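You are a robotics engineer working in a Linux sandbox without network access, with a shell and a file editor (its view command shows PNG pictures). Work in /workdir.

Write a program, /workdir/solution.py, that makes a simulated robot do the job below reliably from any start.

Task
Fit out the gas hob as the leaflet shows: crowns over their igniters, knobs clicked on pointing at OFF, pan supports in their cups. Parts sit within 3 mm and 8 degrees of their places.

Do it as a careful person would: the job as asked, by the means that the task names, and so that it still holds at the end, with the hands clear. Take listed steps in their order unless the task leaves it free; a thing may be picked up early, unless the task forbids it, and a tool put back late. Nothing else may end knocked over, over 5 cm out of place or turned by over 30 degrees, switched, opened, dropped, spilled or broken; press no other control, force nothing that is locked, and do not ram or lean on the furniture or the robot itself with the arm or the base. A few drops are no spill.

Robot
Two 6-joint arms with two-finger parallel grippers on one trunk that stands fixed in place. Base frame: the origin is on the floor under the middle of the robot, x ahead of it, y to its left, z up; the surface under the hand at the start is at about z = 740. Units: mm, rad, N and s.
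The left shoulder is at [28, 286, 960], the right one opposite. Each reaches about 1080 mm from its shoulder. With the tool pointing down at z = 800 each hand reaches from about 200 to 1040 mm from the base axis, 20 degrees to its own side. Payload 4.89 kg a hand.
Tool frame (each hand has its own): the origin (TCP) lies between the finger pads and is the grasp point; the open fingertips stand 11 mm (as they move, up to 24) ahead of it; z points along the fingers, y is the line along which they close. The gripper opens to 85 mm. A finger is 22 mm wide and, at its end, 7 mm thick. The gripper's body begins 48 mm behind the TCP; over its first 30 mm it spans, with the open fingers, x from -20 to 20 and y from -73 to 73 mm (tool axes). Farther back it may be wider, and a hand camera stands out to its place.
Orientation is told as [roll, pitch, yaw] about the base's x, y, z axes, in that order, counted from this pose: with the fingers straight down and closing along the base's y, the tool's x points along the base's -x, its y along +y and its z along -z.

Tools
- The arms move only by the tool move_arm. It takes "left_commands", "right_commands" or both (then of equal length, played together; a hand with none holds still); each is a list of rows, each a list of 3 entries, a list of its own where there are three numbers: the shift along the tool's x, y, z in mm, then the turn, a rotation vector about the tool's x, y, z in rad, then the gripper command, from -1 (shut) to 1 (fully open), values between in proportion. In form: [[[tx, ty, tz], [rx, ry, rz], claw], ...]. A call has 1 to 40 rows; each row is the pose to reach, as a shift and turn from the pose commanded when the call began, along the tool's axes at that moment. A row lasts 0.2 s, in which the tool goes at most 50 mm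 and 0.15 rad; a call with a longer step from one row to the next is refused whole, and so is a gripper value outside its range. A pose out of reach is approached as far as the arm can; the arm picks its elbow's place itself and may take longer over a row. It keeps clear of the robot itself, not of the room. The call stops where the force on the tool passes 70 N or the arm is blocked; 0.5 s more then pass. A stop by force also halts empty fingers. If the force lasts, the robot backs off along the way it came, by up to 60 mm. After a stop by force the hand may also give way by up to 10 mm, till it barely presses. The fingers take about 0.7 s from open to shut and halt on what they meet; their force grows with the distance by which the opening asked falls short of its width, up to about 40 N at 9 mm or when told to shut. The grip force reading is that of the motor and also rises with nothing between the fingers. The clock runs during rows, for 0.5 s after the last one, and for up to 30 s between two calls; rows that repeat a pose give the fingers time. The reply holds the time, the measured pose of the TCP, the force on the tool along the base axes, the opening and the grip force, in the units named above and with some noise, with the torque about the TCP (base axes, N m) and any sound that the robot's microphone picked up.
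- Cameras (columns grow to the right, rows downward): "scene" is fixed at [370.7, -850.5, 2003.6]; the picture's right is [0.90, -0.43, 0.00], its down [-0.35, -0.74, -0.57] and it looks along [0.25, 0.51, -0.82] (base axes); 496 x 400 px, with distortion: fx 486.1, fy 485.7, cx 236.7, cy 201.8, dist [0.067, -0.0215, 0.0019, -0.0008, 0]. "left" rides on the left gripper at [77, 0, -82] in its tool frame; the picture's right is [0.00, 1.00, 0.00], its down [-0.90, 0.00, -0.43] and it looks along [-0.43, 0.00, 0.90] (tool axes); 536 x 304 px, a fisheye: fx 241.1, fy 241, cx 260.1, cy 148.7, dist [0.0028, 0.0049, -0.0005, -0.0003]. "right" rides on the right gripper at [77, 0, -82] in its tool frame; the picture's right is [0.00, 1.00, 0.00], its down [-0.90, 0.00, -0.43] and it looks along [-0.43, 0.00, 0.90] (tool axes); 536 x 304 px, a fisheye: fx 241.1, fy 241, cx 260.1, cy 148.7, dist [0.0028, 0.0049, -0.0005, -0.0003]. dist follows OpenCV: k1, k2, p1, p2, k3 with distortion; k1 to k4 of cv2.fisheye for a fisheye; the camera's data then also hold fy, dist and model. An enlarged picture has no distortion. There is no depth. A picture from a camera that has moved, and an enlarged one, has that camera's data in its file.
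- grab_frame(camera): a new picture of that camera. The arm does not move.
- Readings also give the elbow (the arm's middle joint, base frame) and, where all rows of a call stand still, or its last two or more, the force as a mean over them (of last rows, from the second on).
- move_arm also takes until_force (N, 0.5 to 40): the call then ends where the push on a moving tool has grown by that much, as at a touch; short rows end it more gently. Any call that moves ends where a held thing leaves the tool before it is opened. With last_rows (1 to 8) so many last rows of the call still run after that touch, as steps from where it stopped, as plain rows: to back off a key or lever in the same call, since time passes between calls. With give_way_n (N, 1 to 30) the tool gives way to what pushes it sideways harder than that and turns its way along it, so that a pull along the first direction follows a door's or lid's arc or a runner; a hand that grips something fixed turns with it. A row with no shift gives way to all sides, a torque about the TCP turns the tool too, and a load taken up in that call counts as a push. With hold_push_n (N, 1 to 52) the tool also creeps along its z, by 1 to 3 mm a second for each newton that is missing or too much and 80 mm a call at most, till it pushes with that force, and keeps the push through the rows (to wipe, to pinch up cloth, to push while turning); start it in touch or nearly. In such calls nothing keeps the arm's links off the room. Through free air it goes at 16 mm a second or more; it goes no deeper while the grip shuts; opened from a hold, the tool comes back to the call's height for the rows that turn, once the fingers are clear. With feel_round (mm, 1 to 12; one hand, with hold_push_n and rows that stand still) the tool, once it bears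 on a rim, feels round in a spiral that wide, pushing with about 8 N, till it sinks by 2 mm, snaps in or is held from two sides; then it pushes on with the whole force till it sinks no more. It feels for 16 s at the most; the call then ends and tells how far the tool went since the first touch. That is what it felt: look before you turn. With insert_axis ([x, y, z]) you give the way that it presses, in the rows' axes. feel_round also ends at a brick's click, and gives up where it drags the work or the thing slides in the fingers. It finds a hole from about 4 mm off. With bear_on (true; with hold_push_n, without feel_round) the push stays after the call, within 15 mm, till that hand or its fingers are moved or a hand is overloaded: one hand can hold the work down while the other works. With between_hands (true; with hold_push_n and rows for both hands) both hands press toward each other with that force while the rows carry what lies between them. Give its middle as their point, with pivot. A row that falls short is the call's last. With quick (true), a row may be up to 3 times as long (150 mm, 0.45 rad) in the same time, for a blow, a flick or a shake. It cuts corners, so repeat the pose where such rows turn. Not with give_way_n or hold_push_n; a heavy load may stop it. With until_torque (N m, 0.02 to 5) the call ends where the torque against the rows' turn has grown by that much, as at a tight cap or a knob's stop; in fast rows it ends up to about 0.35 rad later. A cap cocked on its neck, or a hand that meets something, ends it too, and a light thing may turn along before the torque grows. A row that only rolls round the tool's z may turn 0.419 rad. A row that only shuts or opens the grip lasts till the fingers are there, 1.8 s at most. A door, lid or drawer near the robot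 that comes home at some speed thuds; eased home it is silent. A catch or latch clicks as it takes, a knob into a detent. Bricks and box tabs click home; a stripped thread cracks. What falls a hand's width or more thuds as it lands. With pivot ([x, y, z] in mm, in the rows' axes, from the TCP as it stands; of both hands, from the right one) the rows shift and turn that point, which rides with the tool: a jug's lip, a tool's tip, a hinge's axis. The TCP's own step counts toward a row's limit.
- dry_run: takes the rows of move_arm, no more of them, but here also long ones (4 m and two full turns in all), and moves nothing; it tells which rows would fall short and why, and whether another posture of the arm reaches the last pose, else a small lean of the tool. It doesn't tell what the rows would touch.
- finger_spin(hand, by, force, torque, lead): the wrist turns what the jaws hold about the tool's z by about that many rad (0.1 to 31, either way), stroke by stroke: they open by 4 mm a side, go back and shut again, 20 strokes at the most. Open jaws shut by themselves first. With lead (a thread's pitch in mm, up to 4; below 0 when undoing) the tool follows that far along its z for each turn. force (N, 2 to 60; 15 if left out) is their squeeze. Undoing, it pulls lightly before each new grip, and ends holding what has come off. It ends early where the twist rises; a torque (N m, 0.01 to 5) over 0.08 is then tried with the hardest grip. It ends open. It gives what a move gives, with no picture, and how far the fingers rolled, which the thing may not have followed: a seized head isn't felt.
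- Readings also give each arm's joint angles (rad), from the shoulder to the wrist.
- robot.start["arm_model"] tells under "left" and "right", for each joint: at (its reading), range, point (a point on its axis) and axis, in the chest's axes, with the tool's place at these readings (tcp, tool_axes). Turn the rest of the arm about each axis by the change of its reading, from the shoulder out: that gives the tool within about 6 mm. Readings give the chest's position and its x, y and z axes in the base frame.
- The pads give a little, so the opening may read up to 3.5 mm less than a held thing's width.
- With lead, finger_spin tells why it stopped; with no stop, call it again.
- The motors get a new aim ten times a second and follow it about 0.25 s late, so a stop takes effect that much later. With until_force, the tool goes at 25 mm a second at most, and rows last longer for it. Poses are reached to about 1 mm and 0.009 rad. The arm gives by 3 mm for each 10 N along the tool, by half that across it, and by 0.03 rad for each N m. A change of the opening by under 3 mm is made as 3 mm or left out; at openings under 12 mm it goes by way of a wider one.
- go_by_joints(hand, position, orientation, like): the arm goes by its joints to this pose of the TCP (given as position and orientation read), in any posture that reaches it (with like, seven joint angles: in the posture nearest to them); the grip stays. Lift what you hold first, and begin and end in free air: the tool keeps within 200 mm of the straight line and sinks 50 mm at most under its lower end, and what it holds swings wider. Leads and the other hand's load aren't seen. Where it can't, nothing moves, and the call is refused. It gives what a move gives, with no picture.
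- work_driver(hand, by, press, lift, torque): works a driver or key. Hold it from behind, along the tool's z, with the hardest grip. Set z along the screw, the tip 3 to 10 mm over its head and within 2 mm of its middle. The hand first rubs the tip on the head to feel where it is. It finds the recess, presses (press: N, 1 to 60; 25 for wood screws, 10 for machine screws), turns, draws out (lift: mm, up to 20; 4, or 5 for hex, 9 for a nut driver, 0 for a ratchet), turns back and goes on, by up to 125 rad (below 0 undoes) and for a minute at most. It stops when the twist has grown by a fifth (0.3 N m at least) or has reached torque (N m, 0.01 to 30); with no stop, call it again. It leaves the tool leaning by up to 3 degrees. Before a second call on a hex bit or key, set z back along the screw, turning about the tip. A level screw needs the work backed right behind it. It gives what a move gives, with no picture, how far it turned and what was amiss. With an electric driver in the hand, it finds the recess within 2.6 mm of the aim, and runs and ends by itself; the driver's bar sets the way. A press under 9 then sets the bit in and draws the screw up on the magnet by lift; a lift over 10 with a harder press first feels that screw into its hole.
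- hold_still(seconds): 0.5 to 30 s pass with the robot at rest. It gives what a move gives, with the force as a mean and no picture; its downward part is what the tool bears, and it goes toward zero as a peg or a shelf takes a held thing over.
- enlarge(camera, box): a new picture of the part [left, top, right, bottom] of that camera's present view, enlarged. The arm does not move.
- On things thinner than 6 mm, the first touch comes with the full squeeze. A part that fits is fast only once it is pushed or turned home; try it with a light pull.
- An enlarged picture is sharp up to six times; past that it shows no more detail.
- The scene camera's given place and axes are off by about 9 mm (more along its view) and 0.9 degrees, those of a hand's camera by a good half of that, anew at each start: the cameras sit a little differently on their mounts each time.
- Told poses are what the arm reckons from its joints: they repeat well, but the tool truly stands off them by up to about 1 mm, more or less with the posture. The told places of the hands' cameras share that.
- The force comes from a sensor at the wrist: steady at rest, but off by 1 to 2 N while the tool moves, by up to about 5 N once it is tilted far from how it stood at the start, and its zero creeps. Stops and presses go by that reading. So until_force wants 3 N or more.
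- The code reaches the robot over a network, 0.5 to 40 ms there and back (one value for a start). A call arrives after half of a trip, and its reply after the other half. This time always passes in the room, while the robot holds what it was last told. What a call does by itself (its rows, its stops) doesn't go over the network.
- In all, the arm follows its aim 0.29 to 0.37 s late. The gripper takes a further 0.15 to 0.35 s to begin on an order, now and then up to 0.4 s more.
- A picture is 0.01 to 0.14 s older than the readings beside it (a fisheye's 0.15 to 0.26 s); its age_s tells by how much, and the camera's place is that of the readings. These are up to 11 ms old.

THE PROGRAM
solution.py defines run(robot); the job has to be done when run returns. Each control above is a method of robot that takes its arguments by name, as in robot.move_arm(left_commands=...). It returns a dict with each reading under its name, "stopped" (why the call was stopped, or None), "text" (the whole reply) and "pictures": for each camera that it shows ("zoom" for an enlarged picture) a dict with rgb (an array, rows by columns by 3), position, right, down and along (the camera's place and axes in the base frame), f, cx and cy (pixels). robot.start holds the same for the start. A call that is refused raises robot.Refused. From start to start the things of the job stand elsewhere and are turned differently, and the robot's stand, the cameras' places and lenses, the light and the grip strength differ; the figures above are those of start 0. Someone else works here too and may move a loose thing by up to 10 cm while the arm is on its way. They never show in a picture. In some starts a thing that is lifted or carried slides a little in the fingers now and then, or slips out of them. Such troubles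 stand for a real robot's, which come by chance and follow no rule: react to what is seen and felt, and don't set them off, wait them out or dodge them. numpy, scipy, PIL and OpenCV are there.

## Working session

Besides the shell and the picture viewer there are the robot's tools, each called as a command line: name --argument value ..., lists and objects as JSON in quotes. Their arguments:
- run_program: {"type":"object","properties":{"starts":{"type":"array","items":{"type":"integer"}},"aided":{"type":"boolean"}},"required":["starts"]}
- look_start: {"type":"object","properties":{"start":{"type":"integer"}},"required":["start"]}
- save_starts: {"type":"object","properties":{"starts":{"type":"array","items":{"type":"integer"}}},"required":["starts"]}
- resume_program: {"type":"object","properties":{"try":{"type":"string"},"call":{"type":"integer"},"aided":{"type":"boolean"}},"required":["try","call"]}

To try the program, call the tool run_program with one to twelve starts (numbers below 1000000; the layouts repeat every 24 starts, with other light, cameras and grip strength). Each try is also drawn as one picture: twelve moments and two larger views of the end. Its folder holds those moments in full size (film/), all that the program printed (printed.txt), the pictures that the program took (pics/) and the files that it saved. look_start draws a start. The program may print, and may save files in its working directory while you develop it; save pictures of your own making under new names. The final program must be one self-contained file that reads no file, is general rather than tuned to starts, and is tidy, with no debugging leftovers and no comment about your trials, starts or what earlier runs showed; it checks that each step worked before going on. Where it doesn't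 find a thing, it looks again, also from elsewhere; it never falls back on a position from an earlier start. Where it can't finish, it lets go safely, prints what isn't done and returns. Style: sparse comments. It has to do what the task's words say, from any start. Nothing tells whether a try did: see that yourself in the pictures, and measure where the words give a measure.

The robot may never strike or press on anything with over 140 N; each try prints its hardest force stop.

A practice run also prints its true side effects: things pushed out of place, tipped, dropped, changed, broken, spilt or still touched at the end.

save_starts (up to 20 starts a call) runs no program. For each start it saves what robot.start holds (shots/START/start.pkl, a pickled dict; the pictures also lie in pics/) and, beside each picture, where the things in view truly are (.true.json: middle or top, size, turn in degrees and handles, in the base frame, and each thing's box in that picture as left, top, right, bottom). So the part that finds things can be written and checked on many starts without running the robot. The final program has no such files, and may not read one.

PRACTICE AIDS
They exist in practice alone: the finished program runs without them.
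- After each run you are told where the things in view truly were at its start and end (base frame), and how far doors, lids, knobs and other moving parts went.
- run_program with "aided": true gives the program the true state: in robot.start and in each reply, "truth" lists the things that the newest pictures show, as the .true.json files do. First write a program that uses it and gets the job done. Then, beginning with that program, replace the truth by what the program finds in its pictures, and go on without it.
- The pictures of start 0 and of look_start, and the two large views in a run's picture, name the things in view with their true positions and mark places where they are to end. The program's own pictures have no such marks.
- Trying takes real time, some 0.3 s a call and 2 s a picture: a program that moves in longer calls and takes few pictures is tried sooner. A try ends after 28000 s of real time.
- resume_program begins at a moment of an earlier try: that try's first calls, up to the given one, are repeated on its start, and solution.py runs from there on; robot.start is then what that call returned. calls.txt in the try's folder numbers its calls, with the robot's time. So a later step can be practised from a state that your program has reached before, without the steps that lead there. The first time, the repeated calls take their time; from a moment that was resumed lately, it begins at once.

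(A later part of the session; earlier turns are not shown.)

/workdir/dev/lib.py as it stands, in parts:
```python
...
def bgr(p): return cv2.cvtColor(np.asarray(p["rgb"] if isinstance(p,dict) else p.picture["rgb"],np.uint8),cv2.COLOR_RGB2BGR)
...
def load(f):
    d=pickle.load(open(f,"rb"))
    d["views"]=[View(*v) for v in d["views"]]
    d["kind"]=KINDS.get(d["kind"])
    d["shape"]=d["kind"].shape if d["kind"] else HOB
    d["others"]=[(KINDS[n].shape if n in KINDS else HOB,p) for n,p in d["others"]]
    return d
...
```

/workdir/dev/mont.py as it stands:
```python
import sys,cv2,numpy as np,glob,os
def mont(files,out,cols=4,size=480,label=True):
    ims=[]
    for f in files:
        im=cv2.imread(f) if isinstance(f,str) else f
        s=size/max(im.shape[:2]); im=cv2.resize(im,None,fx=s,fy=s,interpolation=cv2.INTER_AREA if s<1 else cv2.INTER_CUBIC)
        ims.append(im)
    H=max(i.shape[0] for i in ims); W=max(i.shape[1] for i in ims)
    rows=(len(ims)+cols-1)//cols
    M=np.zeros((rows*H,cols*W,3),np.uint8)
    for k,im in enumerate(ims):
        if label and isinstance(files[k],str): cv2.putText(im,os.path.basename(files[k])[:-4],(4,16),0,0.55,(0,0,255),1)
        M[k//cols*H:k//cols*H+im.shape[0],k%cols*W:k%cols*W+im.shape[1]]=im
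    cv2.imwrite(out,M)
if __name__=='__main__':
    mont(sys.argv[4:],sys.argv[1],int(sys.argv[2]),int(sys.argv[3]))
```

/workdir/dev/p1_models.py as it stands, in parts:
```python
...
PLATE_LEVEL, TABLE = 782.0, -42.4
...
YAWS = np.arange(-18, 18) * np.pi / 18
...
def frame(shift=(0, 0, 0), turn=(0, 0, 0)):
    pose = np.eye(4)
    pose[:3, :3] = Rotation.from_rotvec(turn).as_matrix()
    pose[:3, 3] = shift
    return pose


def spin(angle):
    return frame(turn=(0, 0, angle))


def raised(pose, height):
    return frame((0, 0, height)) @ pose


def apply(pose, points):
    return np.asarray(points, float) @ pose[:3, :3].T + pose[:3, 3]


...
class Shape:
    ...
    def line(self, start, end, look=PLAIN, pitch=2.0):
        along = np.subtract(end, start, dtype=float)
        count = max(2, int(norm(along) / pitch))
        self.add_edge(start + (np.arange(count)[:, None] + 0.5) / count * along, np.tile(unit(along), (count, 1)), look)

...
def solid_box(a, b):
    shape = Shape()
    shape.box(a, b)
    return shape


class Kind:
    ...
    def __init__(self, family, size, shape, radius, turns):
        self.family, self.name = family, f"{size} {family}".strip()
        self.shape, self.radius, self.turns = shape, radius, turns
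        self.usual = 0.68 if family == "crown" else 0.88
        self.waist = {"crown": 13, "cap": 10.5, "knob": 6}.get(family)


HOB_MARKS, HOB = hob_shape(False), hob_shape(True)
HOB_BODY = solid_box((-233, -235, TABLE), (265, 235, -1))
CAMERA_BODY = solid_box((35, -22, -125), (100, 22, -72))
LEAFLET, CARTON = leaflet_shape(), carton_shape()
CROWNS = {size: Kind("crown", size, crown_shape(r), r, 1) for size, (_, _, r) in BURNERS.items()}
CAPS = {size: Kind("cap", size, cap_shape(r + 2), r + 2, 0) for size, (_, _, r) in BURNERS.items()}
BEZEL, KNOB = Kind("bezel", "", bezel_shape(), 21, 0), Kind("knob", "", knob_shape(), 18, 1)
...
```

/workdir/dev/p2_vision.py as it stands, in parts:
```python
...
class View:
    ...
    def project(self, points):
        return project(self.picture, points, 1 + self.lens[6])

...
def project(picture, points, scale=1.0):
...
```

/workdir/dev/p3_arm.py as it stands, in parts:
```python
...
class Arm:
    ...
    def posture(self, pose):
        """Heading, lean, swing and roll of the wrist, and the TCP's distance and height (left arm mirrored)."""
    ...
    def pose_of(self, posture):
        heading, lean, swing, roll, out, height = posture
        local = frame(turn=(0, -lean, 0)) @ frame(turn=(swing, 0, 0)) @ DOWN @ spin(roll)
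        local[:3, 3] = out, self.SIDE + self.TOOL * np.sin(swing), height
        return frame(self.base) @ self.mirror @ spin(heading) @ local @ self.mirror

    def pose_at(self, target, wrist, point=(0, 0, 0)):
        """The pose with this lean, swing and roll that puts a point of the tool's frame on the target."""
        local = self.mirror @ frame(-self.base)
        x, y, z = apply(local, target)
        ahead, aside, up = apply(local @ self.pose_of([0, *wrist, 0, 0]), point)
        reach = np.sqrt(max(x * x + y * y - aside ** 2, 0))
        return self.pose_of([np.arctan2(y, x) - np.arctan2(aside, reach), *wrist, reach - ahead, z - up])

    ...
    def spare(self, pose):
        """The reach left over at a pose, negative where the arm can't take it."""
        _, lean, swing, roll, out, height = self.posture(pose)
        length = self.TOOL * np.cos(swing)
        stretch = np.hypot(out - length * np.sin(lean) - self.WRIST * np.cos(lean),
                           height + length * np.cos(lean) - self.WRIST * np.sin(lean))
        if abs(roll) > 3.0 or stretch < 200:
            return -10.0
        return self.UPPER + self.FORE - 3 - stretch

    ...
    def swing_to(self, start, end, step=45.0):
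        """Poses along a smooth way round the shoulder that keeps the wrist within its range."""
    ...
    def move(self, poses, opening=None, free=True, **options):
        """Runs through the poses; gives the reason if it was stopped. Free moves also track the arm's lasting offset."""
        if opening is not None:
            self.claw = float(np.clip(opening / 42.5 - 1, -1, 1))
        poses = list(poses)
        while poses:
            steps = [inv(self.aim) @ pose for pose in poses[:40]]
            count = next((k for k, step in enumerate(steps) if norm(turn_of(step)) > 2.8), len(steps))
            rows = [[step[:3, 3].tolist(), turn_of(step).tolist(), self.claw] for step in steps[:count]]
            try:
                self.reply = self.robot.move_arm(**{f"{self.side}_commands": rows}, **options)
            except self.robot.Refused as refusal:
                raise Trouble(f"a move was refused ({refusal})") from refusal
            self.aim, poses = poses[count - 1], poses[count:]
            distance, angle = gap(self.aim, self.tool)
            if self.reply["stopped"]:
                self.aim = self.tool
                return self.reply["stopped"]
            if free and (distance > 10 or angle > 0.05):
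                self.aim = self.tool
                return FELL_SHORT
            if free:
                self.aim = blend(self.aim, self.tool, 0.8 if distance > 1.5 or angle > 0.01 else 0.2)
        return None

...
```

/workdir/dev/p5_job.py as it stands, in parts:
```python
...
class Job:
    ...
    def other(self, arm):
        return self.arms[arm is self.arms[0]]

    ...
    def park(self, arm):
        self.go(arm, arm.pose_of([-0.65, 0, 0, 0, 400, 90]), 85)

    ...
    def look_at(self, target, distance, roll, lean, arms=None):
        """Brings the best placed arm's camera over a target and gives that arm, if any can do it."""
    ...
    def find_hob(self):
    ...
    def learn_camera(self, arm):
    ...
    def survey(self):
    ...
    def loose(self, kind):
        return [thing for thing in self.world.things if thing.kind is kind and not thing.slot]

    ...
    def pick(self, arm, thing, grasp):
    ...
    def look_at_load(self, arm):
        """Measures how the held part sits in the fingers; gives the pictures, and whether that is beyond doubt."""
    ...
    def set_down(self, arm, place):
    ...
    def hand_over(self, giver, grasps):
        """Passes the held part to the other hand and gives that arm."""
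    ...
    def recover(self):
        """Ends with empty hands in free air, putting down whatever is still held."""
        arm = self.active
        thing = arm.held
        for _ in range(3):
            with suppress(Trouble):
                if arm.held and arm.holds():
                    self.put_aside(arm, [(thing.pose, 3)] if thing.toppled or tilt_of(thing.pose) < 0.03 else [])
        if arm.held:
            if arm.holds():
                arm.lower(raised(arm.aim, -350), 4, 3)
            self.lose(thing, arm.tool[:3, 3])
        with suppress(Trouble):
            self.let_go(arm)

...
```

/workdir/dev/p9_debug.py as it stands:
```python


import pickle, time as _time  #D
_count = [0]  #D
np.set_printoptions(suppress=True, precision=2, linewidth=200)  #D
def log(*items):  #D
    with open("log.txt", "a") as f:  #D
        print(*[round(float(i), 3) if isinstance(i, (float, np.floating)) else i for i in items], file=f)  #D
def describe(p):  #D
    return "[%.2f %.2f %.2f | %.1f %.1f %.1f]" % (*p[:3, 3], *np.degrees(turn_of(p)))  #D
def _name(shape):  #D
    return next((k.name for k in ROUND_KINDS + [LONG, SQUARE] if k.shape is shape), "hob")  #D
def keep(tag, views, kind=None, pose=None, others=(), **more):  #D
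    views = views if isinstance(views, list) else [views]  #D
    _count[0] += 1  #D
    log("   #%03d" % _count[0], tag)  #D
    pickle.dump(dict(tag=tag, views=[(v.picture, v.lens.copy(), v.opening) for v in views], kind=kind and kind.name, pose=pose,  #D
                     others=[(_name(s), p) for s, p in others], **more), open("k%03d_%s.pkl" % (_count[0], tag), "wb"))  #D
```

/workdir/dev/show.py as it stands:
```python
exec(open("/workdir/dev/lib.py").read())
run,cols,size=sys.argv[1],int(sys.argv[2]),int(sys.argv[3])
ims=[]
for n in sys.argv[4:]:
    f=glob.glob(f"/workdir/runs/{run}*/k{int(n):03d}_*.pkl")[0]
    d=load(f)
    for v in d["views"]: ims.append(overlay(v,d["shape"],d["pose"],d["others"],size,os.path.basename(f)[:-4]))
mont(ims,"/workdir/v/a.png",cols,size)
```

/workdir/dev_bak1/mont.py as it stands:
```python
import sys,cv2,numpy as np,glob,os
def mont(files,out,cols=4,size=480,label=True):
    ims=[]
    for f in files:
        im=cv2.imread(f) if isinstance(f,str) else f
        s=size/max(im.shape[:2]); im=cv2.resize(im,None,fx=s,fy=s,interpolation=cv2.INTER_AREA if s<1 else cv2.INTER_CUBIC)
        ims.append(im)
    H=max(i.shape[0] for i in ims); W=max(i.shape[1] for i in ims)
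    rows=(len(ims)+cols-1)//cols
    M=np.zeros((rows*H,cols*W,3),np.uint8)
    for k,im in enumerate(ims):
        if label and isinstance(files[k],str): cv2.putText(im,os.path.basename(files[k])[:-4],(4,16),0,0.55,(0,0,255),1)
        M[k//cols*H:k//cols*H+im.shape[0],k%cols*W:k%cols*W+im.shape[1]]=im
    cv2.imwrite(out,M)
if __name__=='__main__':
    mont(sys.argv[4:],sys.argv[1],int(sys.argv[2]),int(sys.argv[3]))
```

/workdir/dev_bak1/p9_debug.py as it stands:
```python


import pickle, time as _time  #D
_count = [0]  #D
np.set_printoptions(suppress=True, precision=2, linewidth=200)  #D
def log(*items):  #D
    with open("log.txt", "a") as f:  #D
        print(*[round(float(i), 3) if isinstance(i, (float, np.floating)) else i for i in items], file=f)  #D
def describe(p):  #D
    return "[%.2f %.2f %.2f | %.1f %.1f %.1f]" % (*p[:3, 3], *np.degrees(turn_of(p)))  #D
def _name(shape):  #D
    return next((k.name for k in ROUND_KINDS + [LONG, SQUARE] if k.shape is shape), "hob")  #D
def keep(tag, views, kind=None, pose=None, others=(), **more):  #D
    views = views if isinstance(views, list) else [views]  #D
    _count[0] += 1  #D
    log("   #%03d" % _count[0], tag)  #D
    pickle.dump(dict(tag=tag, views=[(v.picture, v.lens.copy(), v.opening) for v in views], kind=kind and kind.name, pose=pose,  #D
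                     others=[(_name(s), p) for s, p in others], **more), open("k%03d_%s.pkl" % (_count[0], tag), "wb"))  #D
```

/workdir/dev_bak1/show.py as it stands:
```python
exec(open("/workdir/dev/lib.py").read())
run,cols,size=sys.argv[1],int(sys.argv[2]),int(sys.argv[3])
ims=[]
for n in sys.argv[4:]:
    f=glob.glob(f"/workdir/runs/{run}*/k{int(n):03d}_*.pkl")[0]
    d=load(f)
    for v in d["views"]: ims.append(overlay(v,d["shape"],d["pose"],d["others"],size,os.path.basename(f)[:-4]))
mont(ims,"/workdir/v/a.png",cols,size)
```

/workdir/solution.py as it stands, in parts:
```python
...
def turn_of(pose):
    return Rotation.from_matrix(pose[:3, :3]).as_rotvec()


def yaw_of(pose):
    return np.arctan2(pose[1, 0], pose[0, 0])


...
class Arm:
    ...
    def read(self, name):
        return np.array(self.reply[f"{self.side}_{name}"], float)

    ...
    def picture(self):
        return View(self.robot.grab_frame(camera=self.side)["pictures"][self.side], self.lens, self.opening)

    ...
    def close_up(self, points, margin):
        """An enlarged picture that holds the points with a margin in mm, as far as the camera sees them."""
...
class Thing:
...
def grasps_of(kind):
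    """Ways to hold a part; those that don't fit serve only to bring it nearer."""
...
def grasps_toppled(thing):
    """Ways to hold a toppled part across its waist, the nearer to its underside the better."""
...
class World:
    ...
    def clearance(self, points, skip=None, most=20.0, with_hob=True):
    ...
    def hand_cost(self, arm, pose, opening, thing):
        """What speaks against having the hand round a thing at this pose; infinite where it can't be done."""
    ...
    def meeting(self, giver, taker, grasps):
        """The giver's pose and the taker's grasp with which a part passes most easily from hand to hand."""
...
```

```bash
cd /workdir; python3 - <<'E'
def sub(f, a, b):
    s=open(f).read(); assert s.count(a)==1,(a,s.count(a)); open(f,"w").write(s.replace(a,b))
sub("dev/p1_models.py",'''        self.waist = {"crown": 13, "cap": 10.5, "knob": 6}.get(family)
''','''        self.waist = {"crown": 13, "cap": 10.5, "knob": 6}.get(family)

    def toppled(self, tilt, roll):
        """The pose in which it lies on level ground with its waist over the origin."""
        pose = frame(turn=(0, tilt, 0)) @ frame((0, 0, -self.waist), (0, 0, roll))
        return raised(pose, -apply(pose, self.shape.skin)[:, 2].min())
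''')
sub("dev/p5_job.py",'''        thing = arm.held
        for _ in range(3):
''','''        thing = arm.held
        with suppress(Trouble):
            self.park(self.other(arm))
        for _ in range(3):
''')
E
cat > dev/x3.py <<'E'


def topple(job, kind, tilt, roll, index=0):
    world = job.world
    thing = [t for t in job.loose(kind) if not t.toppled][index]
    rest = kind.toppled(tilt, roll)
    options = [(g.cost + world.hand_cost(a, thing.pose @ g.pose, g.opening, thing), a, g) for g in grasps_of(kind) if g.width > 12 for a in job.arms]
    _, arm, grasp = min(options, key=lambda o: o[0])
    log("== topple", kind.name, tilt, arm.side)
    job.pick(arm, thing, grasp)
    taker = job.hand_over(arm, grasps_toppled(Thing(kind, rest)))
    job.look_at_load(taker)
    spots = [(x, y, TABLE) for x in range(-180, 230, 45) for y in range(-560, 561, 40) if abs(y) > 280] + [(-75, y, 0) for y in (-160, -70)]
    best = (np.inf,)
    for spot in spots:
        pose = world.hob @ frame(spot)
        if world.clearance(apply(pose, kind.shape.skin), thing, 50, spot[2] < 0) > (45 if spot[2] else 15):
            for yaw in YAWS[::3]:
                place = pose @ spin(yaw) @ rest
                cost = world.hand_cost(taker, place @ inv(taker.grip), round(taker.opening + 12), thing) + 1.0 * (spot[2] == 0)
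                if cost < best[0]:
                    best = cost, place
    job.set_down(taker, best[1])
    log("placed", describe(best[1]))
    return thing


def run(robot):
    job = Job(robot)
    job.find_hob()
    for arm in job.arms:
        job.learn_camera(arm)
    job.survey()
    things = []
    for kind, tilt, roll in ((CAPS["large"], np.pi, 0), (KNOB, np.pi, 0), (CAPS["small"], np.pi, 0), (KNOB, np.pi / 2, 0.7), (CROWNS["medium"], np.pi, 0),
                             (KNOB, 2.27, np.pi / 2), (CROWNS["small"], np.pi / 2, np.pi - 1.05)):
        try:
            things.append(topple(job, kind, tilt, roll))
        except Exception:
            import traceback; log("CRASH", traceback.format_exc())
            job.recover()
    for thing in things:
        for roll, lean, off in ((0, -0.25, (0, 0, 0)), (-2.9, 0.2, (40, 60, 0)), (1.2, 0, (-50, -60, 0))):
            arm = job.look_at(thing.pose[:3, 3] + off, 350, roll, lean)
            if arm:
                r = robot.grab_frame(camera=arm.side)
                keep("lying", [arm.picture(), arm.close_up(thing.pose[:3, 3], 60)], thing.kind, thing.pose, level=arm.hob[2, 3], truth=r["truth"])
    for arm in job.arms:
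        job.park(arm)
E
cat dev/p[1-5]_*.py dev/p9_debug.py dev/x3.py > solution.py; python3 -m py_compile solution.py
```

```text
(no output)
```

run_program --starts '[0]' --aided true

```text
start 0: the program ran to its end; ended at 577 s after 236 calls; force stops 0; side effects: none; picture: runs/018_start0/film.png
truly, at the start (base frame, mm): small burner crown middle [748.0, -269.0, 750.0], turned -154.0 degrees; small burner cap middle [867.0, -317.0, 747.0], turned -68.0 degrees; medium burner crown middle [729.0, -361.0, 750.0], turned 98.0 degrees; medium burner cap middle [1021.0, -440.0, 747.0], turned -167.0 degrees; large burner crown middle [570.0, -496.0, 750.0], turned 23.0 degrees; large burner cap middle [895.0, -519.0, 747.0], turned 106.0 degrees; knob bezel middle [974.0, -335.0, 744.0], turned 141.0 degrees; knob bezel middle [852.0, -393.0, 744.0], turned 30.0 degrees; knob bezel middle [739.0, -475.0, 744.0], turned -112.0 degrees; long pan support middle [631.0, 403.0, 763.0], turned -90.0 degrees; square pan support middle [574.0, -338.0, 763.0], turned -91.0 degrees; hob knob middle [1057.0, 338.0, 754.0], turned 169.0 degrees; hob knob middle [866.0, 382.0, 754.0], turned -102.0 degrees; hob knob middle [917.0, 536.0, 754.0], turned -46.0 degrees
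truly, at the end (base frame, mm): small burner crown middle [632.0, -45.0, 792.0], turned -90.0 degrees; small burner cap middle [814.0, -266.0, 747.0], turned -77.0 degrees; medium burner crown middle [729.0, -363.0, 750.0], turned 98.0 degrees; medium burner cap middle [1021.0, -440.0, 747.0], turned -167.0 degrees; large burner crown middle [570.0, -496.0, 750.0], turned 23.0 degrees; large burner cap middle [639.0, -146.0, 789.0], turned 134.0 degrees; knob bezel middle [974.0, -335.0, 744.0], turned 141.0 degrees; knob bezel middle [852.0, -393.0, 744.0], turned 30.0 degrees; knob bezel middle [739.0, -475.0, 744.0], turned -112.0 degrees; long pan support middle [631.0, 403.0, 763.0], turned -90.0 degrees; square pan support middle [574.0, -338.0, 763.0], turned -91.0 degrees; hob knob middle [1057.0, 338.0, 754.0], turned 169.0 degrees; hob knob middle [866.0, 382.0, 754.0], turned -102.0 degrees; hob knob middle [575.0, 573.0, 753.0], turned 30.0 degrees
```

```bash
cd /workdir; sed -n '/== topple/,$p' runs/018_start0/log.txt | grep -v "^  File\|^    [a-z]\|Traceback\|^$\|\^\^" | cut -c1-170 | head -90
```

```text
== topple large cap 3.142 right
   #023 sight
sight large cap [0.17 0.26 -0.01 | -0.0 -0.0 0.0] 0.915
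shut 69.0 70.0 39.5 [0.2 0.4 0.3]
   #024 held
held [-0.56 0.25 -0.19 | -0.1 -0.2 0.0] 0.954 69.0
meeting 220 2.23
hand over [  0.27  -0.6    0.6   -0.4  594.32  92.37] [  0.47   1.91   0.05  -0.15 610.57  73.22]
   #025 held
held [1.52 -0.57 -4.15 | -0.1 -0.1 -0.0] 0.857 68.6
<run_path>.Trouble: the arm was stopped on its way (it fell short)
set down [ 0.41 -0.01 -0.39]
== topple knob 3.142 left
   #026 sight
sight knob [-0.47 -0.31 -0.14 | -0.0 -0.0 0.1] 0.89
touch [ 0.06 -0.19 -3.09] expected -3.033
shut 34.7 36 39.7 [ 0.3 -0.2 -0.6]
   #027 held
held [0.63 -0.59 0.87 | -0.2 -0.4 -0.0] 0.992 34.7
meeting 100 2.278
hand over [  0.27  -0.6    0.6   -0.8  594.04  92.37] [  0.48   1.91   0.01  -0.2  605.18  69.37]
   #028 held
held [0.03 0.00 -0.01 | 0.1 0.2 -0.0] 0.957 34.7
<run_path>.Trouble: the arm was stopped on its way (it fell short)
set down [-0.05  0.22  0.23]
== topple small cap 3.142 right
   #029 sight
sight small cap [-0.03 0.03 -0.02 | -0.0 -0.0 0.0] 0.933
shut 46.0 46.0 39.2 [0.  0.  0.1]
   #030 held
held [0.23 0.33 -0.30 | 0.0 -0.4 -0.0] 1.001 46.0
meeting 162 2.233
hand over [  0.27  -0.6    0.6   -0.4  594.32  92.37] [  0.47   1.91   0.05  -0.15 601.08  67.4 ]
<run_path>.Trouble: the arm was stopped on its way (stopped in row 14 (right hand): the held thing left the tool; the commanded pose is now the measured one)
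== topple knob 1.571 right
   #031 sight
sight knob [0.08 0.83 0.21 | -0.0 -0.0 0.0] 0.894
touch [-0.25 -0.06 -4.24] expected -3.033
shut 35.5 36 39.4 [0.2 0.5 0. ]
   #032 held
held [-0.66 -0.45 -0.12 | 0.1 -0.3 0.0] 0.873 35.5
meeting 0 inf
<run_path>.Trouble: the hands can't meet
set down [ 0.28 -0.05  0.19]
== topple medium crown 3.142 right
   #033 sight
sight medium crown [0.06 0.14 0.57 | 0.0 -0.0 0.0] 0.713
shut 53.0 53.5 39.6 [0.  0.5 0.7]
   #034 held
held [-0.32 -0.12 -0.15 | 0.5 -0.5 0.3] 0.716 53.0
meeting 48 2.226
hand over [  0.27  -0.6    0.6   -0.4  594.32  92.37] [  0.47   1.91   0.05  -0.16 604.96  70.96]
   #035 held
held [-0.52 0.04 -0.67 | 0.3 0.3 2.4] 0.689 52.3
<run_path>.Trouble: the arm was stopped on its way (it fell short)
set down [ 0.29 -0.24 -0.32]
== topple knob 2.27 right
   #036 sight
sight knob [0.60 -0.40 0.02 | 0.0 -0.0 -0.3] 0.903
touch [ 0.33  0.47 -3.95] expected -3.033
shut 35.5 36 39.7 [ 0.   0.3 -0.4]
   #037 held
held [-0.61 -0.84 -0.07 | 0.2 -0.4 -0.0] 0.905 35.5
meeting 9 1.942
hand over [  0.49   1.8   -0.     1.2  639.15  92.37] [  0.27  -0.6    0.51   0.58 614.22 113.1 ]
   #038 held
held [-0.11 -0.05 0.15 | 0.0 0.3 0.0] 0.747 35.5
   #039 taker
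shut 34.7 36 39.5 [-1.4  0.7 -0.7]
   #040 held
held [0.60 -0.80 -0.59 | -0.3 0.1 -0.0] 0.898 34.7
set down [0.75 0.49 0.6 ]
placed [583.35 576.87 761.36 | 115.6 -66.8 -31.1]
== topple small crown 1.571 right
   #041 sight
sight small crown [-0.03 -9.59 0.57 | -0.0 -0.0 0.7] 0.657
shut 40.2 41.5 38.9 [-0.3  0.3  2.8]
   #042 held
held [-0.62 0.56 -0.66 | -0.0 -0.1 0.1] 0.7 40.2
meeting 0 inf
<run_path>.Trouble: the hands can't meet
set down [ 0.22  0.33 -0.04]
   #043 lying
   #044 lying
   #045 lying
```

View /workdir/runs/018_start0/film.png

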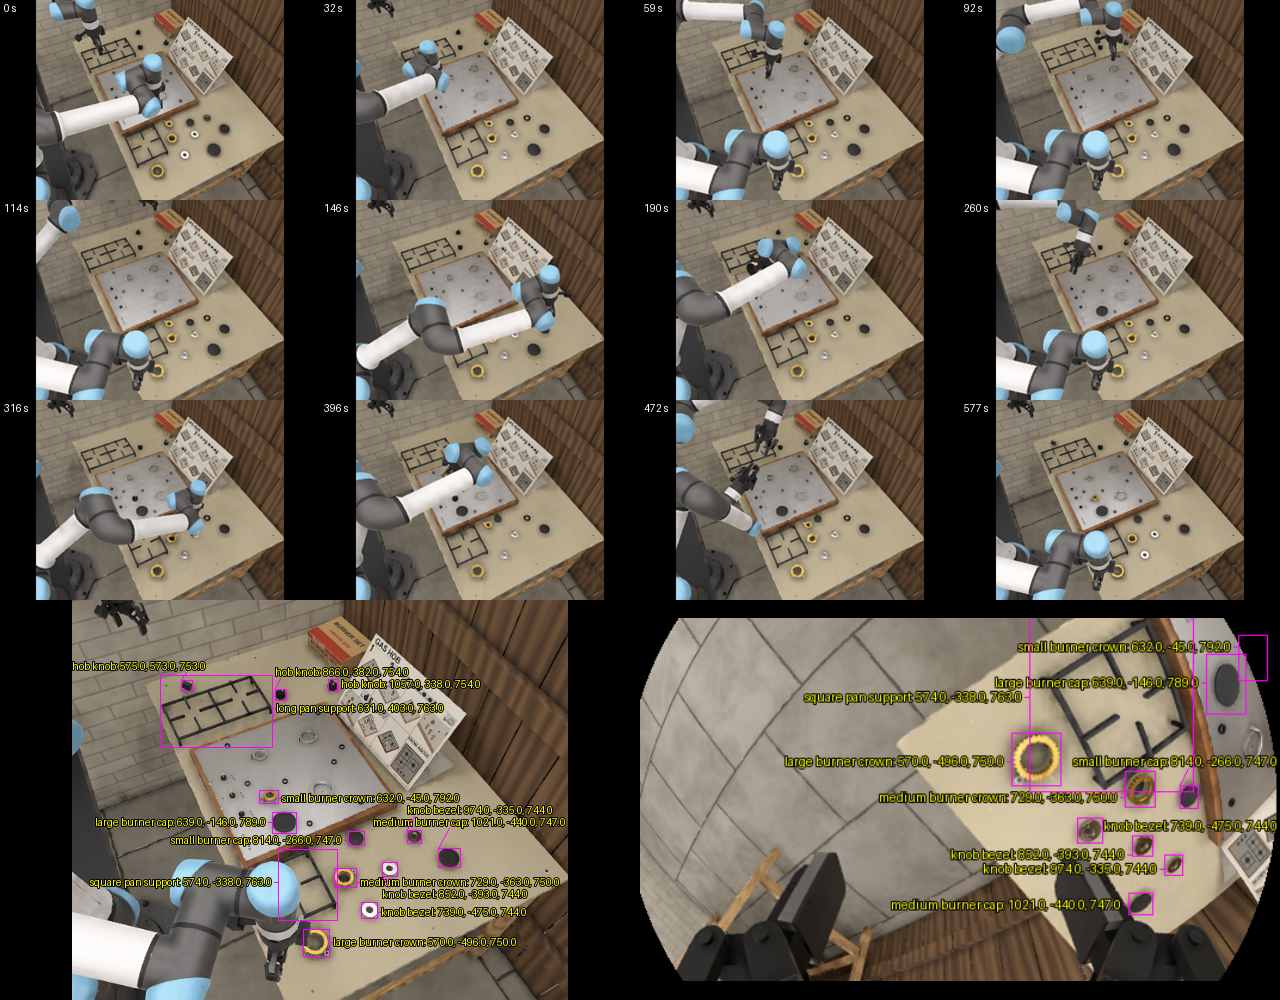

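```bash
cd /workdir; ls runs/018_start0 | head -20; grep -n "move_arm" runs/018_start0/calls.txt | sed -n 24,40p | cut -c1-330
```

```text
calls.txt
film
film.png
k001_cal.pkl
k002_cal.pkl
k003_survey.pkl
k004_survey.pkl
k005_spot.pkl
k006_spot.pkl
k007_survey.pkl
k008_spot.pkl
k009_survey.pkl
k010_survey.pkl
k011_spot.pkl
k012_spot.pkl
k013_spot.pkl
k014_spot.pkl
k015_spot.pkl
k016_survey.pkl
k017_spot.pkl
63:63 122.1 s move_arm
64:64 124.7 s move_arm
65:65 128.3 s move_arm
72:72 133.6 s move_arm
78:78 137.9 s move_arm
80:80 144.8 s move_arm
81:81 146.2 s move_arm
83:83 154.7 s move_arm
84:84 157.9 s move_arm
86:86 158.8 s move_arm
87:87 160.9 s move_arm
88:88 161.9 s move_arm
89:89 164.4 s move_arm
90:90 165.8 s move_arm
92:92 190.3 s move_arm
94:94 196.7 s move_arm
95:95 203.8 s move_arm
```

```bash
cd /workdir; python3 - <<'E'
def sub(f, a, b):
    s=open(f).read(); assert s.count(a)==1,(a,s.count(a)); open(f,"w").write(s.replace(a,b))
sub("dev/p3_arm.py",'''            if free and (distance > 10 or angle > 0.05):
''','''            if free and (distance > 10 or angle > 0.05):
                log("SHORT", distance, angle, self.posture(self.aim), self.posture(self.tool), self.read("joint angles"))  #D
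''')
E
cat > dev/x2.py <<'E'


def run(robot):
    L = Arm(robot, "left")
    for lean, swing, roll in ((1.91, 0.05, -0.15), (1.91, 0.05, 1.2), (1.91, 0.05, 2.5), (1.6, 0.05, -0.15), (1.3, 0.05, 0), (1.6, 0.5, 0), (1.6, -0.5, 0), (-1.2, 0.6, 0), (-1.5, 0.6, 0), (-1.5, 0.6, 2.5), (-1.5, 0.9, 1.5)):
        end = L.pose_at((520, 250, 1050), (lean, swing, roll))
        path = L.swing_to(L.aim, end, 80)
        rows = [[(inv(L.aim) @ p)[:3, 3].tolist(), turn_of(inv(L.aim) @ p).tolist(), 1] for p in path[:40]]
        r = robot.dry_run(left_commands=rows)
        log(lean, swing, roll, len(path), r["text"][:400])
    end = L.pose_of([0.47, 1.91, 0.05, -0.15, 545, 50])
    log(L.move(L.swing_to(L.aim, end)), L.reply["text"][:600])
E
cat dev/p[1-4]_*.py dev/p9_debug.py dev/x2.py > solution.py
```

```text
(no output)
```

resume_program --try "018_start0" --call 93 --aided true

```text
start 0: the program ran to its end; ended at 196 s after 13 calls; force stops 0; side effects: hob cap large is still touched; picture: runs/019_start0/film.png
truly, at the start (base frame, mm): small burner crown middle [748.0, -269.0, 750.0], turned -154.0 degrees; small burner cap middle [867.0, -317.0, 747.0], turned -68.0 degrees; medium burner crown middle [729.0, -361.0, 750.0], turned 98.0 degrees; medium burner cap middle [1021.0, -440.0, 747.0], turned -167.0 degrees; large burner crown middle [570.0, -496.0, 750.0], turned 23.0 degrees; large burner cap middle [895.0, -519.0, 747.0], turned 106.0 degrees; knob bezel middle [974.0, -335.0, 744.0], turned 141.0 degrees; knob bezel middle [852.0, -393.0, 744.0], turned 30.0 degrees; knob bezel middle [739.0, -475.0, 744.0], turned -112.0 degrees; long pan support middle [631.0, 403.0, 763.0], turned -90.0 degrees; square pan support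 middle [574.0, -338.0, 763.0], turned -91.0 degrees; hob knob middle [1057.0, 338.0, 754.0], turned 169.0 degrees; hob knob middle [866.0, 382.0, 754.0], turned -102.0 degrees; hob knob middle [917.0, 536.0, 754.0], turned -46.0 degrees
truly, at the end (base frame, mm): small burner crown middle [748.0, -269.0, 750.0], turned -154.0 degrees; small burner cap middle [867.0, -317.0, 747.0], turned -68.0 degrees; medium burner crown middle [729.0, -361.0, 750.0], turned 98.0 degrees; medium burner cap middle [1021.0, -440.0, 747.0], turned -167.0 degrees; large burner crown middle [570.0, -496.0, 750.0], turned 23.0 degrees; large burner cap middle [551.0, 9.0, 1039.0], turned 155.0 degrees; knob bezel middle [974.0, -335.0, 744.0], turned 141.0 degrees; knob bezel middle [852.0, -393.0, 744.0], turned 30.0 degrees; knob bezel middle [739.0, -475.0, 744.0], turned -112.0 degrees; long pan support middle [631.0, 403.0, 763.0], turned -90.0 degrees; square pan support middle [574.0, -338.0, 763.0], turned -91.0 degrees; hob knob middle [1057.0, 338.0, 754.0], turned 169.0 degrees; hob knob middle [866.0, 382.0, 754.0], turned -102.0 degrees; hob knob middle [917.0, 536.0, 754.0], turned -46.0 degrees
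```

```bash
cd /workdir; cat runs/019_start0/log.txt | cut -c1-420
```

```text
1.91 0.05 -0.15 16 left hand would fall short: row 13, 14, 15, 16 (row 13: joint 4 at its end (1 is at the shoulder); short by 8.0 mm and 0.052 rad; another posture of the arm reaches the last pose)
1.91 0.05 1.2 22 left hand would fall short: row 18, 19, 20, 21, 22 (row 18: joint 4 at its end (1 is at the shoulder); short by 7.0 mm and 0.052 rad; another posture of the arm reaches the last pose)
1.91 0.05 2.5 28 left hand would fall short: row 23, 24, 25, 26, 27, 28 (row 23: joint 4 at its end (1 is at the shoulder); short by 9.0 mm and 0.087 rad; another posture of the arm reaches the last pose)
1.6 0.05 -0.15 15 every row is in reach
1.3 0.05 0 12 every row is in reach
1.6 0.5 0 15 every row is in reach
1.6 -0.5 0 17 every row is in reach
-1.2 0.6 0 13 every row is in reach
-1.5 0.6 0 15 every row is in reach
-1.5 0.6 2.5 28 every row is in reach
-1.5 0.9 1.5 23 every row is in reach
SHORT 74.839 0.275 [  0.47   1.91   0.05  -0.15 545.    50.  ] [  0.34   1.68   0.04  -0.14 529.02  54.6 ] [ 0.34  0.71  0.    2.37  4.76  1.53 -0.14]
it fell short time: 196.4
left_position: [512.4, 110.0, 1014.5]
left_orientation: [2.212, -1.396, -2.58]
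left_ft_force: [3.6, 1.3, -0.3]
left_wrist_torque: [-0.02, 0.01, -0.35]
left_width: 85.0
left_grasp_force: 0.1
left_joint angles: [0.337, 0.714, 0.0, 2.374, 4.761, 1.534, -0.136]
left_elbow: [320.1, 321.0, 1281.1]
left hand out of reach, approached as far as the arm can: row 26 (row 26: joint 4 at its end (1 is at the shoulder); short by 12.0 mm and 0.052 rad)
right_position: [561.1, -0.3, 1052.1]
right_orientation: [0.765, 0.344, 0.621]
right_ft_force: [0.4, -2.7, -3.1]
right_wrist_torque: [0.31, 0.11, 
```

```bash
cd /workdir; python3 - <<'E'
def sub(f, a, b):
    s=open(f).read(); assert s.count(a)==1,(a,s.count(a)); open(f,"w").write(s.replace(a,b))
sub("dev/p3_arm.py",'''        stretch = np.hypot(out - length * np.sin(lean) - self.WRIST * np.cos(lean),
                           height + length * np.cos(lean) - self.WRIST * np.sin(lean))
        if abs(roll) > 3.0 or stretch < 200:
''','''        ahead = out - length * np.sin(lean) - self.WRIST * np.cos(lean)
        up = height + length * np.cos(lean) - self.WRIST * np.sin(lean)
        stretch = np.hypot(ahead, up)
        bend = np.arccos(np.clip((stretch ** 2 + self.FORE ** 2 - self.UPPER ** 2) / (2 * stretch * self.FORE), -1, 1))
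        if abs(roll) > 3.0 or stretch < 200 or np.arctan2(ahead, up) + bend + lean > 4.6:
''')
sub("dev/x3.py",'''    taker = job.hand_over(arm, grasps_toppled(Thing(kind, rest)))
''','''    if abs(tilt - np.pi / 2) < 0.1:
        roll = yaw_of(inv(arm.grip)) + np.pi / 2 if kind is KNOB else roll
        rest = kind.toppled(tilt, roll)
    for extra in (0, np.pi, 0.7, -0.7, 2.4, -2.4) if kind is KNOB else (0, -2 * roll):
        try:
            rest = kind.toppled(tilt, roll + extra)
            world.meeting(arm, job.other(arm), grasps_toppled(Thing(kind, rest)))
            break
        except Trouble:
            pass
    taker = job.hand_over(arm, grasps_toppled(Thing(kind, rest)))
''')
sub("dev/x3.py",'''for g in grasps_of(kind) if g.width > 12 for a in job.arms]''','''for g in grasps_of(kind) if g.width > 12 and (kind.family != "crown" or tilt > 2 or 0.4 < abs(g.pose[0, 1]) < 0.7) for a in job.arms]''')
E
cat dev/p[1-5]_*.py dev/p9_debug.py dev/x3.py > solution.py; python3 -m py_compile solution.py
```

```text
(no output)
```

run_program --starts '[1]' --aided true

```text
start 1: the program ran to its end; ended at 710 s after 293 calls; force stops 0; side effects: none; picture: runs/020_start1/film.png
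truly, at the start (base frame, mm): small burner crown middle [731.0, -281.0, 750.0], turned -67.0 degrees; small burner cap middle [815.0, -293.0, 747.0], turned 5.0 degrees; medium burner crown middle [729.0, -364.0, 750.0], turned -125.0 degrees; medium burner cap middle [977.0, -388.0, 747.0], turned -2.0 degrees; large burner crown middle [788.0, -511.0, 750.0], turned 13.0 degrees; large burner cap middle [928.0, -534.0, 747.0], turned 127.0 degrees; knob bezel middle [899.0, -293.0, 744.0], turned -34.0 degrees; knob bezel middle [1086.0, -219.0, 744.0], turned 139.0 degrees; knob bezel middle [861.0, -370.0, 744.0], turned 163.0 degrees; long pan support middle [674.0, 402.0, 763.0], turned -85.0 degrees; square pan support middle [562.0, -383.0, 763.0], turned 165.0 degrees; hob knob middle [895.0, 304.0, 754.0], turned 118.0 degrees; hob knob middle [891.0, 362.0, 754.0], turned -85.0 degrees; hob knob middle [901.0, 516.0, 754.0], turned 20.0 degrees
truly, at the end (base frame, mm):
```

```bash
cd /workdir; sed -n '/== topple/,$p' runs/020_start1/log.txt | grep -v "^  File\|^    [a-z]\|Traceback\|^$\|\^\^\|^sight\|^   #0.. \(sight\|held\)\|^touch" | cut -c1-170 | head -90
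```

```text
== topple large cap 3.142 right
shut 68.6 70.0 39.0 [ 0.  -0.1 -0.2]
meeting 220 2.323
held [0.04 -0.57 -0.88 | -0.2 -0.5 -0.0] 0.941 68.6
meeting 220 2.327
hand over [  0.27  -0.6    0.6   -0.4  594.18  92.36] [  0.5    1.6   -0.03  -0.16 612.61  74.94]
held [0.68 -0.34 -1.66 | -0.2 -0.4 0.0] 0.924 68.6
   #026 taker
shut 68.6 70.0 39.3 [-0.5 -0.5  0.9]
held [-0.62 0.34 1.14 | -0.4 -0.2 0.0] 1.025 68.6
<run_path>.Trouble: the arm was stopped on its way (stopped in row 18 (left hand): the held thing left the tool; the commanded pose is now the measured one)
== topple knob 3.142 left
shut 34.7 36 39.6 [ 0.7  0.1 -0.4]
meeting 100 2.378
held [-0.36 0.63 0.91 | -0.5 -0.0 -0.1] 1.027 34.7
meeting 100 2.383
hand over [  0.27  -0.6    0.6   -0.8  594.18  92.36] [  0.44   1.58   0.11  -0.08 596.77  74.84]
held [-0.05 0.03 0.16 | -0.1 -0.0 -0.1] 1.04 34.7
   #031 taker
shut 35.5 36 40.0 [-2.7  3.5  2.8]
held [2.70 -0.26 -0.04 | 0.4 2.6 0.0] 1.014 35.5
set down [-0.44  0.37  0.11]
placed [536.56 -544.68 767.86 | 46.5 173.9 -0.0]
== topple small cap 3.142 right
shut 45.6 46.0 40.0 [-0.8 -0.2  0.2]
meeting 155 2.324
held [0.43 -0.77 -0.20 | -0.0 -0.2 -0.0] 1.009 45.6
meeting 156 2.325
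hand over [  0.27  -0.6    0.6   -0.4  594.18  92.36] [  0.5    1.59  -0.04  -0.16 604.41  71.41]
held [0.24 0.02 0.23 | 0.2 -1.5 0.0] 1.04 45.2
   #036 taker
shut 44.9 46.0 39.2 [ 0.5 -0.7  0.8]
held [-4.14 5.35 -2.43 | -8.3 -6.9 -0.1] 0.206 44.9
<run_path>.Trouble: the arm was stopped on its way (stopped in row 39 (left hand): the arm was blocked (forearm on something outside); the commanded pose is now the measu
== topple knob 1.571 left
<run_path>.Trouble: the knob is not where it should be
== topple medium crown 3.142 right
shut 51.5 53.5 39.0 [-0.3  0.7 -0.3]
meeting 48 2.326
held [-0.25 -0.05 -0.36 | -0.2 -0.0 -0.0] 0.712 51.5
meeting 48 2.329
hand over [  0.27  -0.6    0.6   -0.4  594.18  92.36] [  0.51   1.6   -0.04  -0.16 607.89  73.71]
held [0.09 -0.11 -0.17 | -0.1 -0.1 -0.1] 0.73 51.1
   #042 taker
shut 53.4 54.0 39.9 [ 0.2 -0.6  0.6]
held [-0.69 0.03 -0.24 | 0.1 -0.0 0.1] 0.828 53.4
set down [-0.08 -0.14 13.88]
placed [535.87 575.32 760.06 | 46.5 173.9 -0.0]
== topple knob 2.27 left
shut 34.7 36 40.1 [ 0.8  0.3 -0.1]
meeting 13 1.6
held [-0.68 0.18 0.40 | -0.0 -0.2 0.0] 0.98 34.7
meeting 13 1.605
hand over [  0.49   1.5   -0.    -1.6  639.02  92.36] [  0.26  -0.6    0.52   0.59 614.41 104.31]
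held [-1.14 -0.02 1.62 | -0.0 -0.3 -0.0] 0.861 34.7
   #047 taker
shut 35.1 36 39.6 [2.1 2.3 1.3]
held [0.04 -2.38 -0.01 | -0.1 -1.2 0.0] 1.0 35.1
set down [ 0.68 -0.72 -0.13]
placed [675.54 -546.89 761.55 | 72.2 -125.0 -58.2]
== topple small crown 1.571 right
shut 39.8 41.5 39.0 [-1.   0.2  0.1]
meeting 0 inf
meeting 4 2.087
held [0.04 -0.15 -0.41 | 0.0 0.0 -0.1] 0.665 39.8
meeting 4 2.087
hand over [  0.49   1.5   -0.    -1.6  639.02  92.36] [  0.27  -0.54   0.48   0.62 616.69 110.38]
held [0.13 0.10 -0.26 | 0.1 -0.1 -0.1] 0.737 39.8
   #052 taker
shut 40.6 42.0 39.6 [ 2.5 -0.1 -0.5]
held [-0.13 -0.15 0.85 | -0.9 -0.2 13.9] 0.98 40.6
set down [0.78 0.02 4.35]
placed [682.13 581.91 760.88 | -25.5 -94.6 69.4]
   #054 lying
   #055 lying
   #056 lying
   #057 lying
   #058 lying
   #059 lying
   #060 lying
   #061 lying
   #062 lying
   #063 lying
   #064 lying
   #065 lying
```

View /workdir/runs/020_start1/film.png

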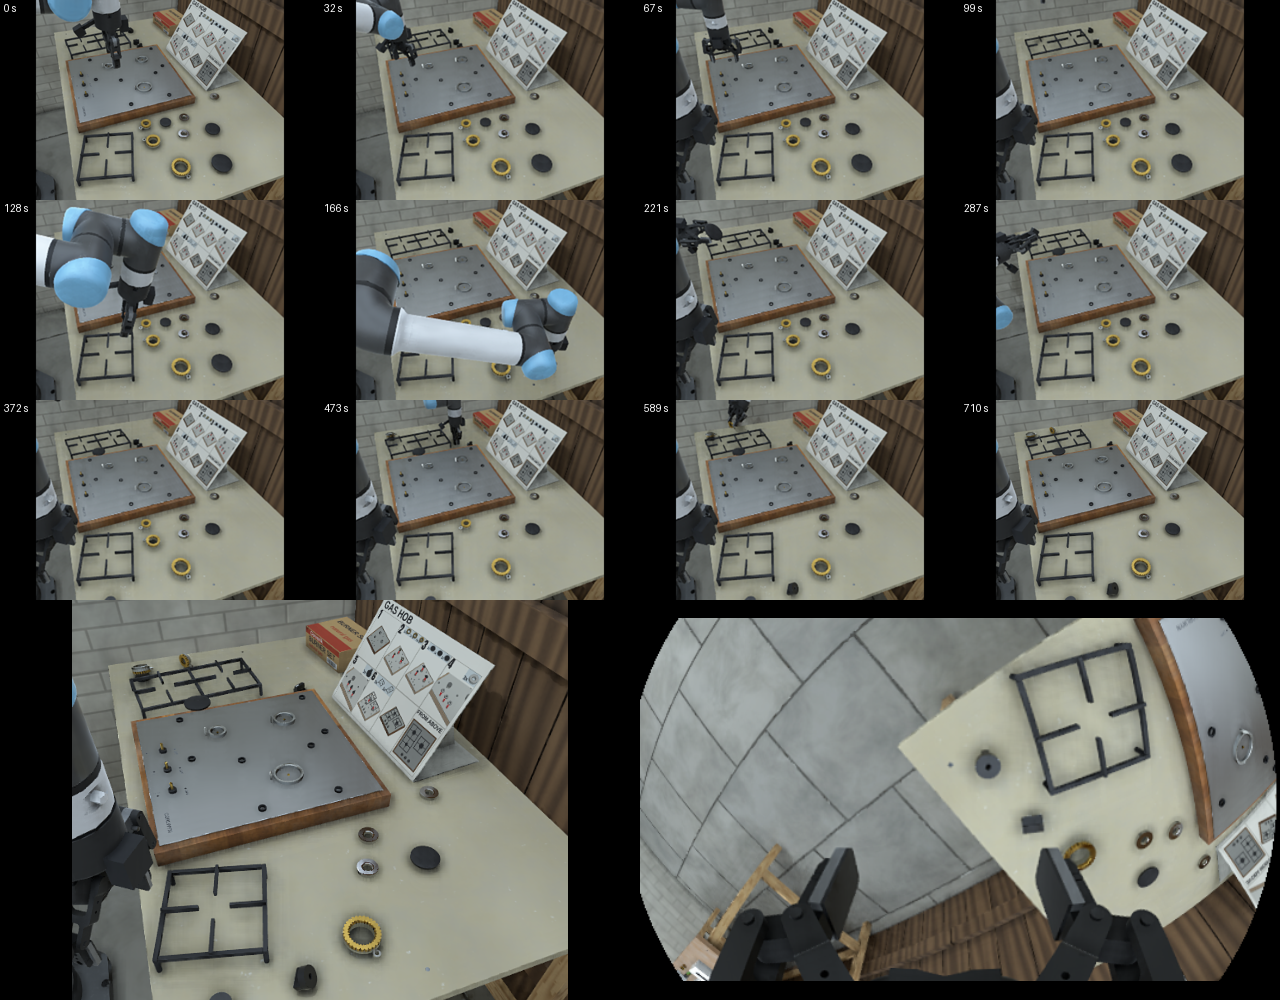

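```bash
cd /workdir; grep -n -A3 "forearm" runs/020_start1/log.txt | cut -c1-300; python3 dev/show.py 020 5 380 26 31 36 37 42 47 52 53
```

```text
121:<run_path>.Trouble: the arm was stopped on its way (stopped in row 39 (left hand): the arm was blocked (forearm on something outside); the commanded pose is now the measured one)
122-
123-== topple knob 1.571 left
124-   #038 sight
```

View /workdir/v/a.png

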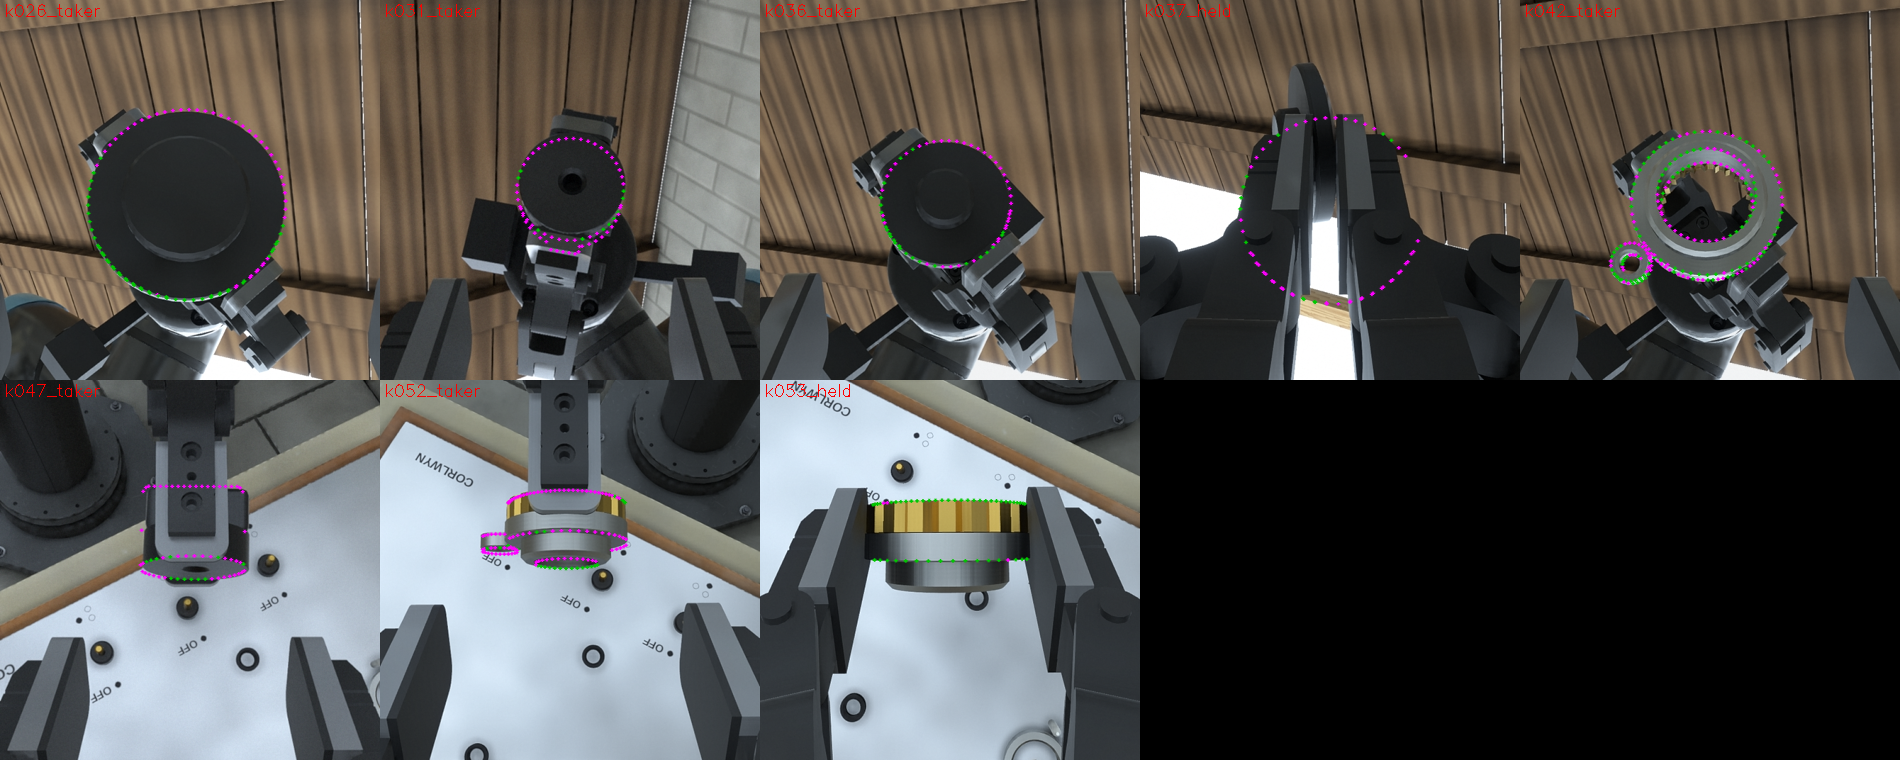

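```bash
cd /workdir; awk '$2>310 && $2<400' runs/020_start1/calls.txt | tr '\n' ';'; cat > dev/t1.py <<'E'
exec(open("/workdir/dev/lib.py").read())
ims=[]
for g,t in ((30,31),(35,36)):
    G=load(glob.glob(f"/workdir/runs/020*/k{g:03d}_*")[0])["views"][0]
    T=load(glob.glob(f"/workdir/runs/020*/k{t:03d}_*")[0])["views"][0]
    im=cv2.resize(np.clip(bgr(T).astype(float)**0.6*9.5,0,255).astype(np.uint8),(800,800),interpolation=cv2.INTER_CUBIC); s=800/bgr(T).shape[0]
    for shape,col in ((CAMERA_BODY,(0,0,255)),(solid_box((-38,-40,-150),(38,40,-62)),(0,255,0))):
        lo,hi=shape.boxes[0]
        import itertools
        C=np.array(list(itertools.product(*zip(lo,hi))))
        P=T.project(apply(inv(T.pose)@G.tool,C))*s
        for i in range(8):
            for j in range(i):
                if (C[i]!=C[j]).sum()==1: cv2.line(im,tuple(P[i].astype(int)),tuple(P[j].astype(int)),col,1,cv2.LINE_AA)
    ims.append(im)
mont(ims,"/workdir/v/a.png",2,800)
E
python3 dev/t1.py
```

```text
131 311.2 s move_arm;132 311.2 s enlarge;133 312.2 s move_arm;134 314.2 s move_arm;135 315.3 s move_arm;136 317.4 s move_arm;137 318.9 s move_arm;138 326.9 s enlarge;139 341.0 s move_arm;140 341.0 s enlarge;141 348.2 s move_arm;142 348.2 s enlarge;143 352.5 s move_arm;144 354.8 s move_arm;145 355.5 s move_arm;146 357.1 s move_arm;147 363.8 s move_arm;148 363.8 s enlarge;149 372.4 s move_arm;150 374.1 s move_arm;151 375.5 s move_arm;152 377.0 s move_arm;153 385.3 s move_arm;154 385.3 s enlarge;155 387.0 s move_arm;156 388.4 s move_arm;157 389.9 s move_arm;158 398.2 s move_arm;
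```

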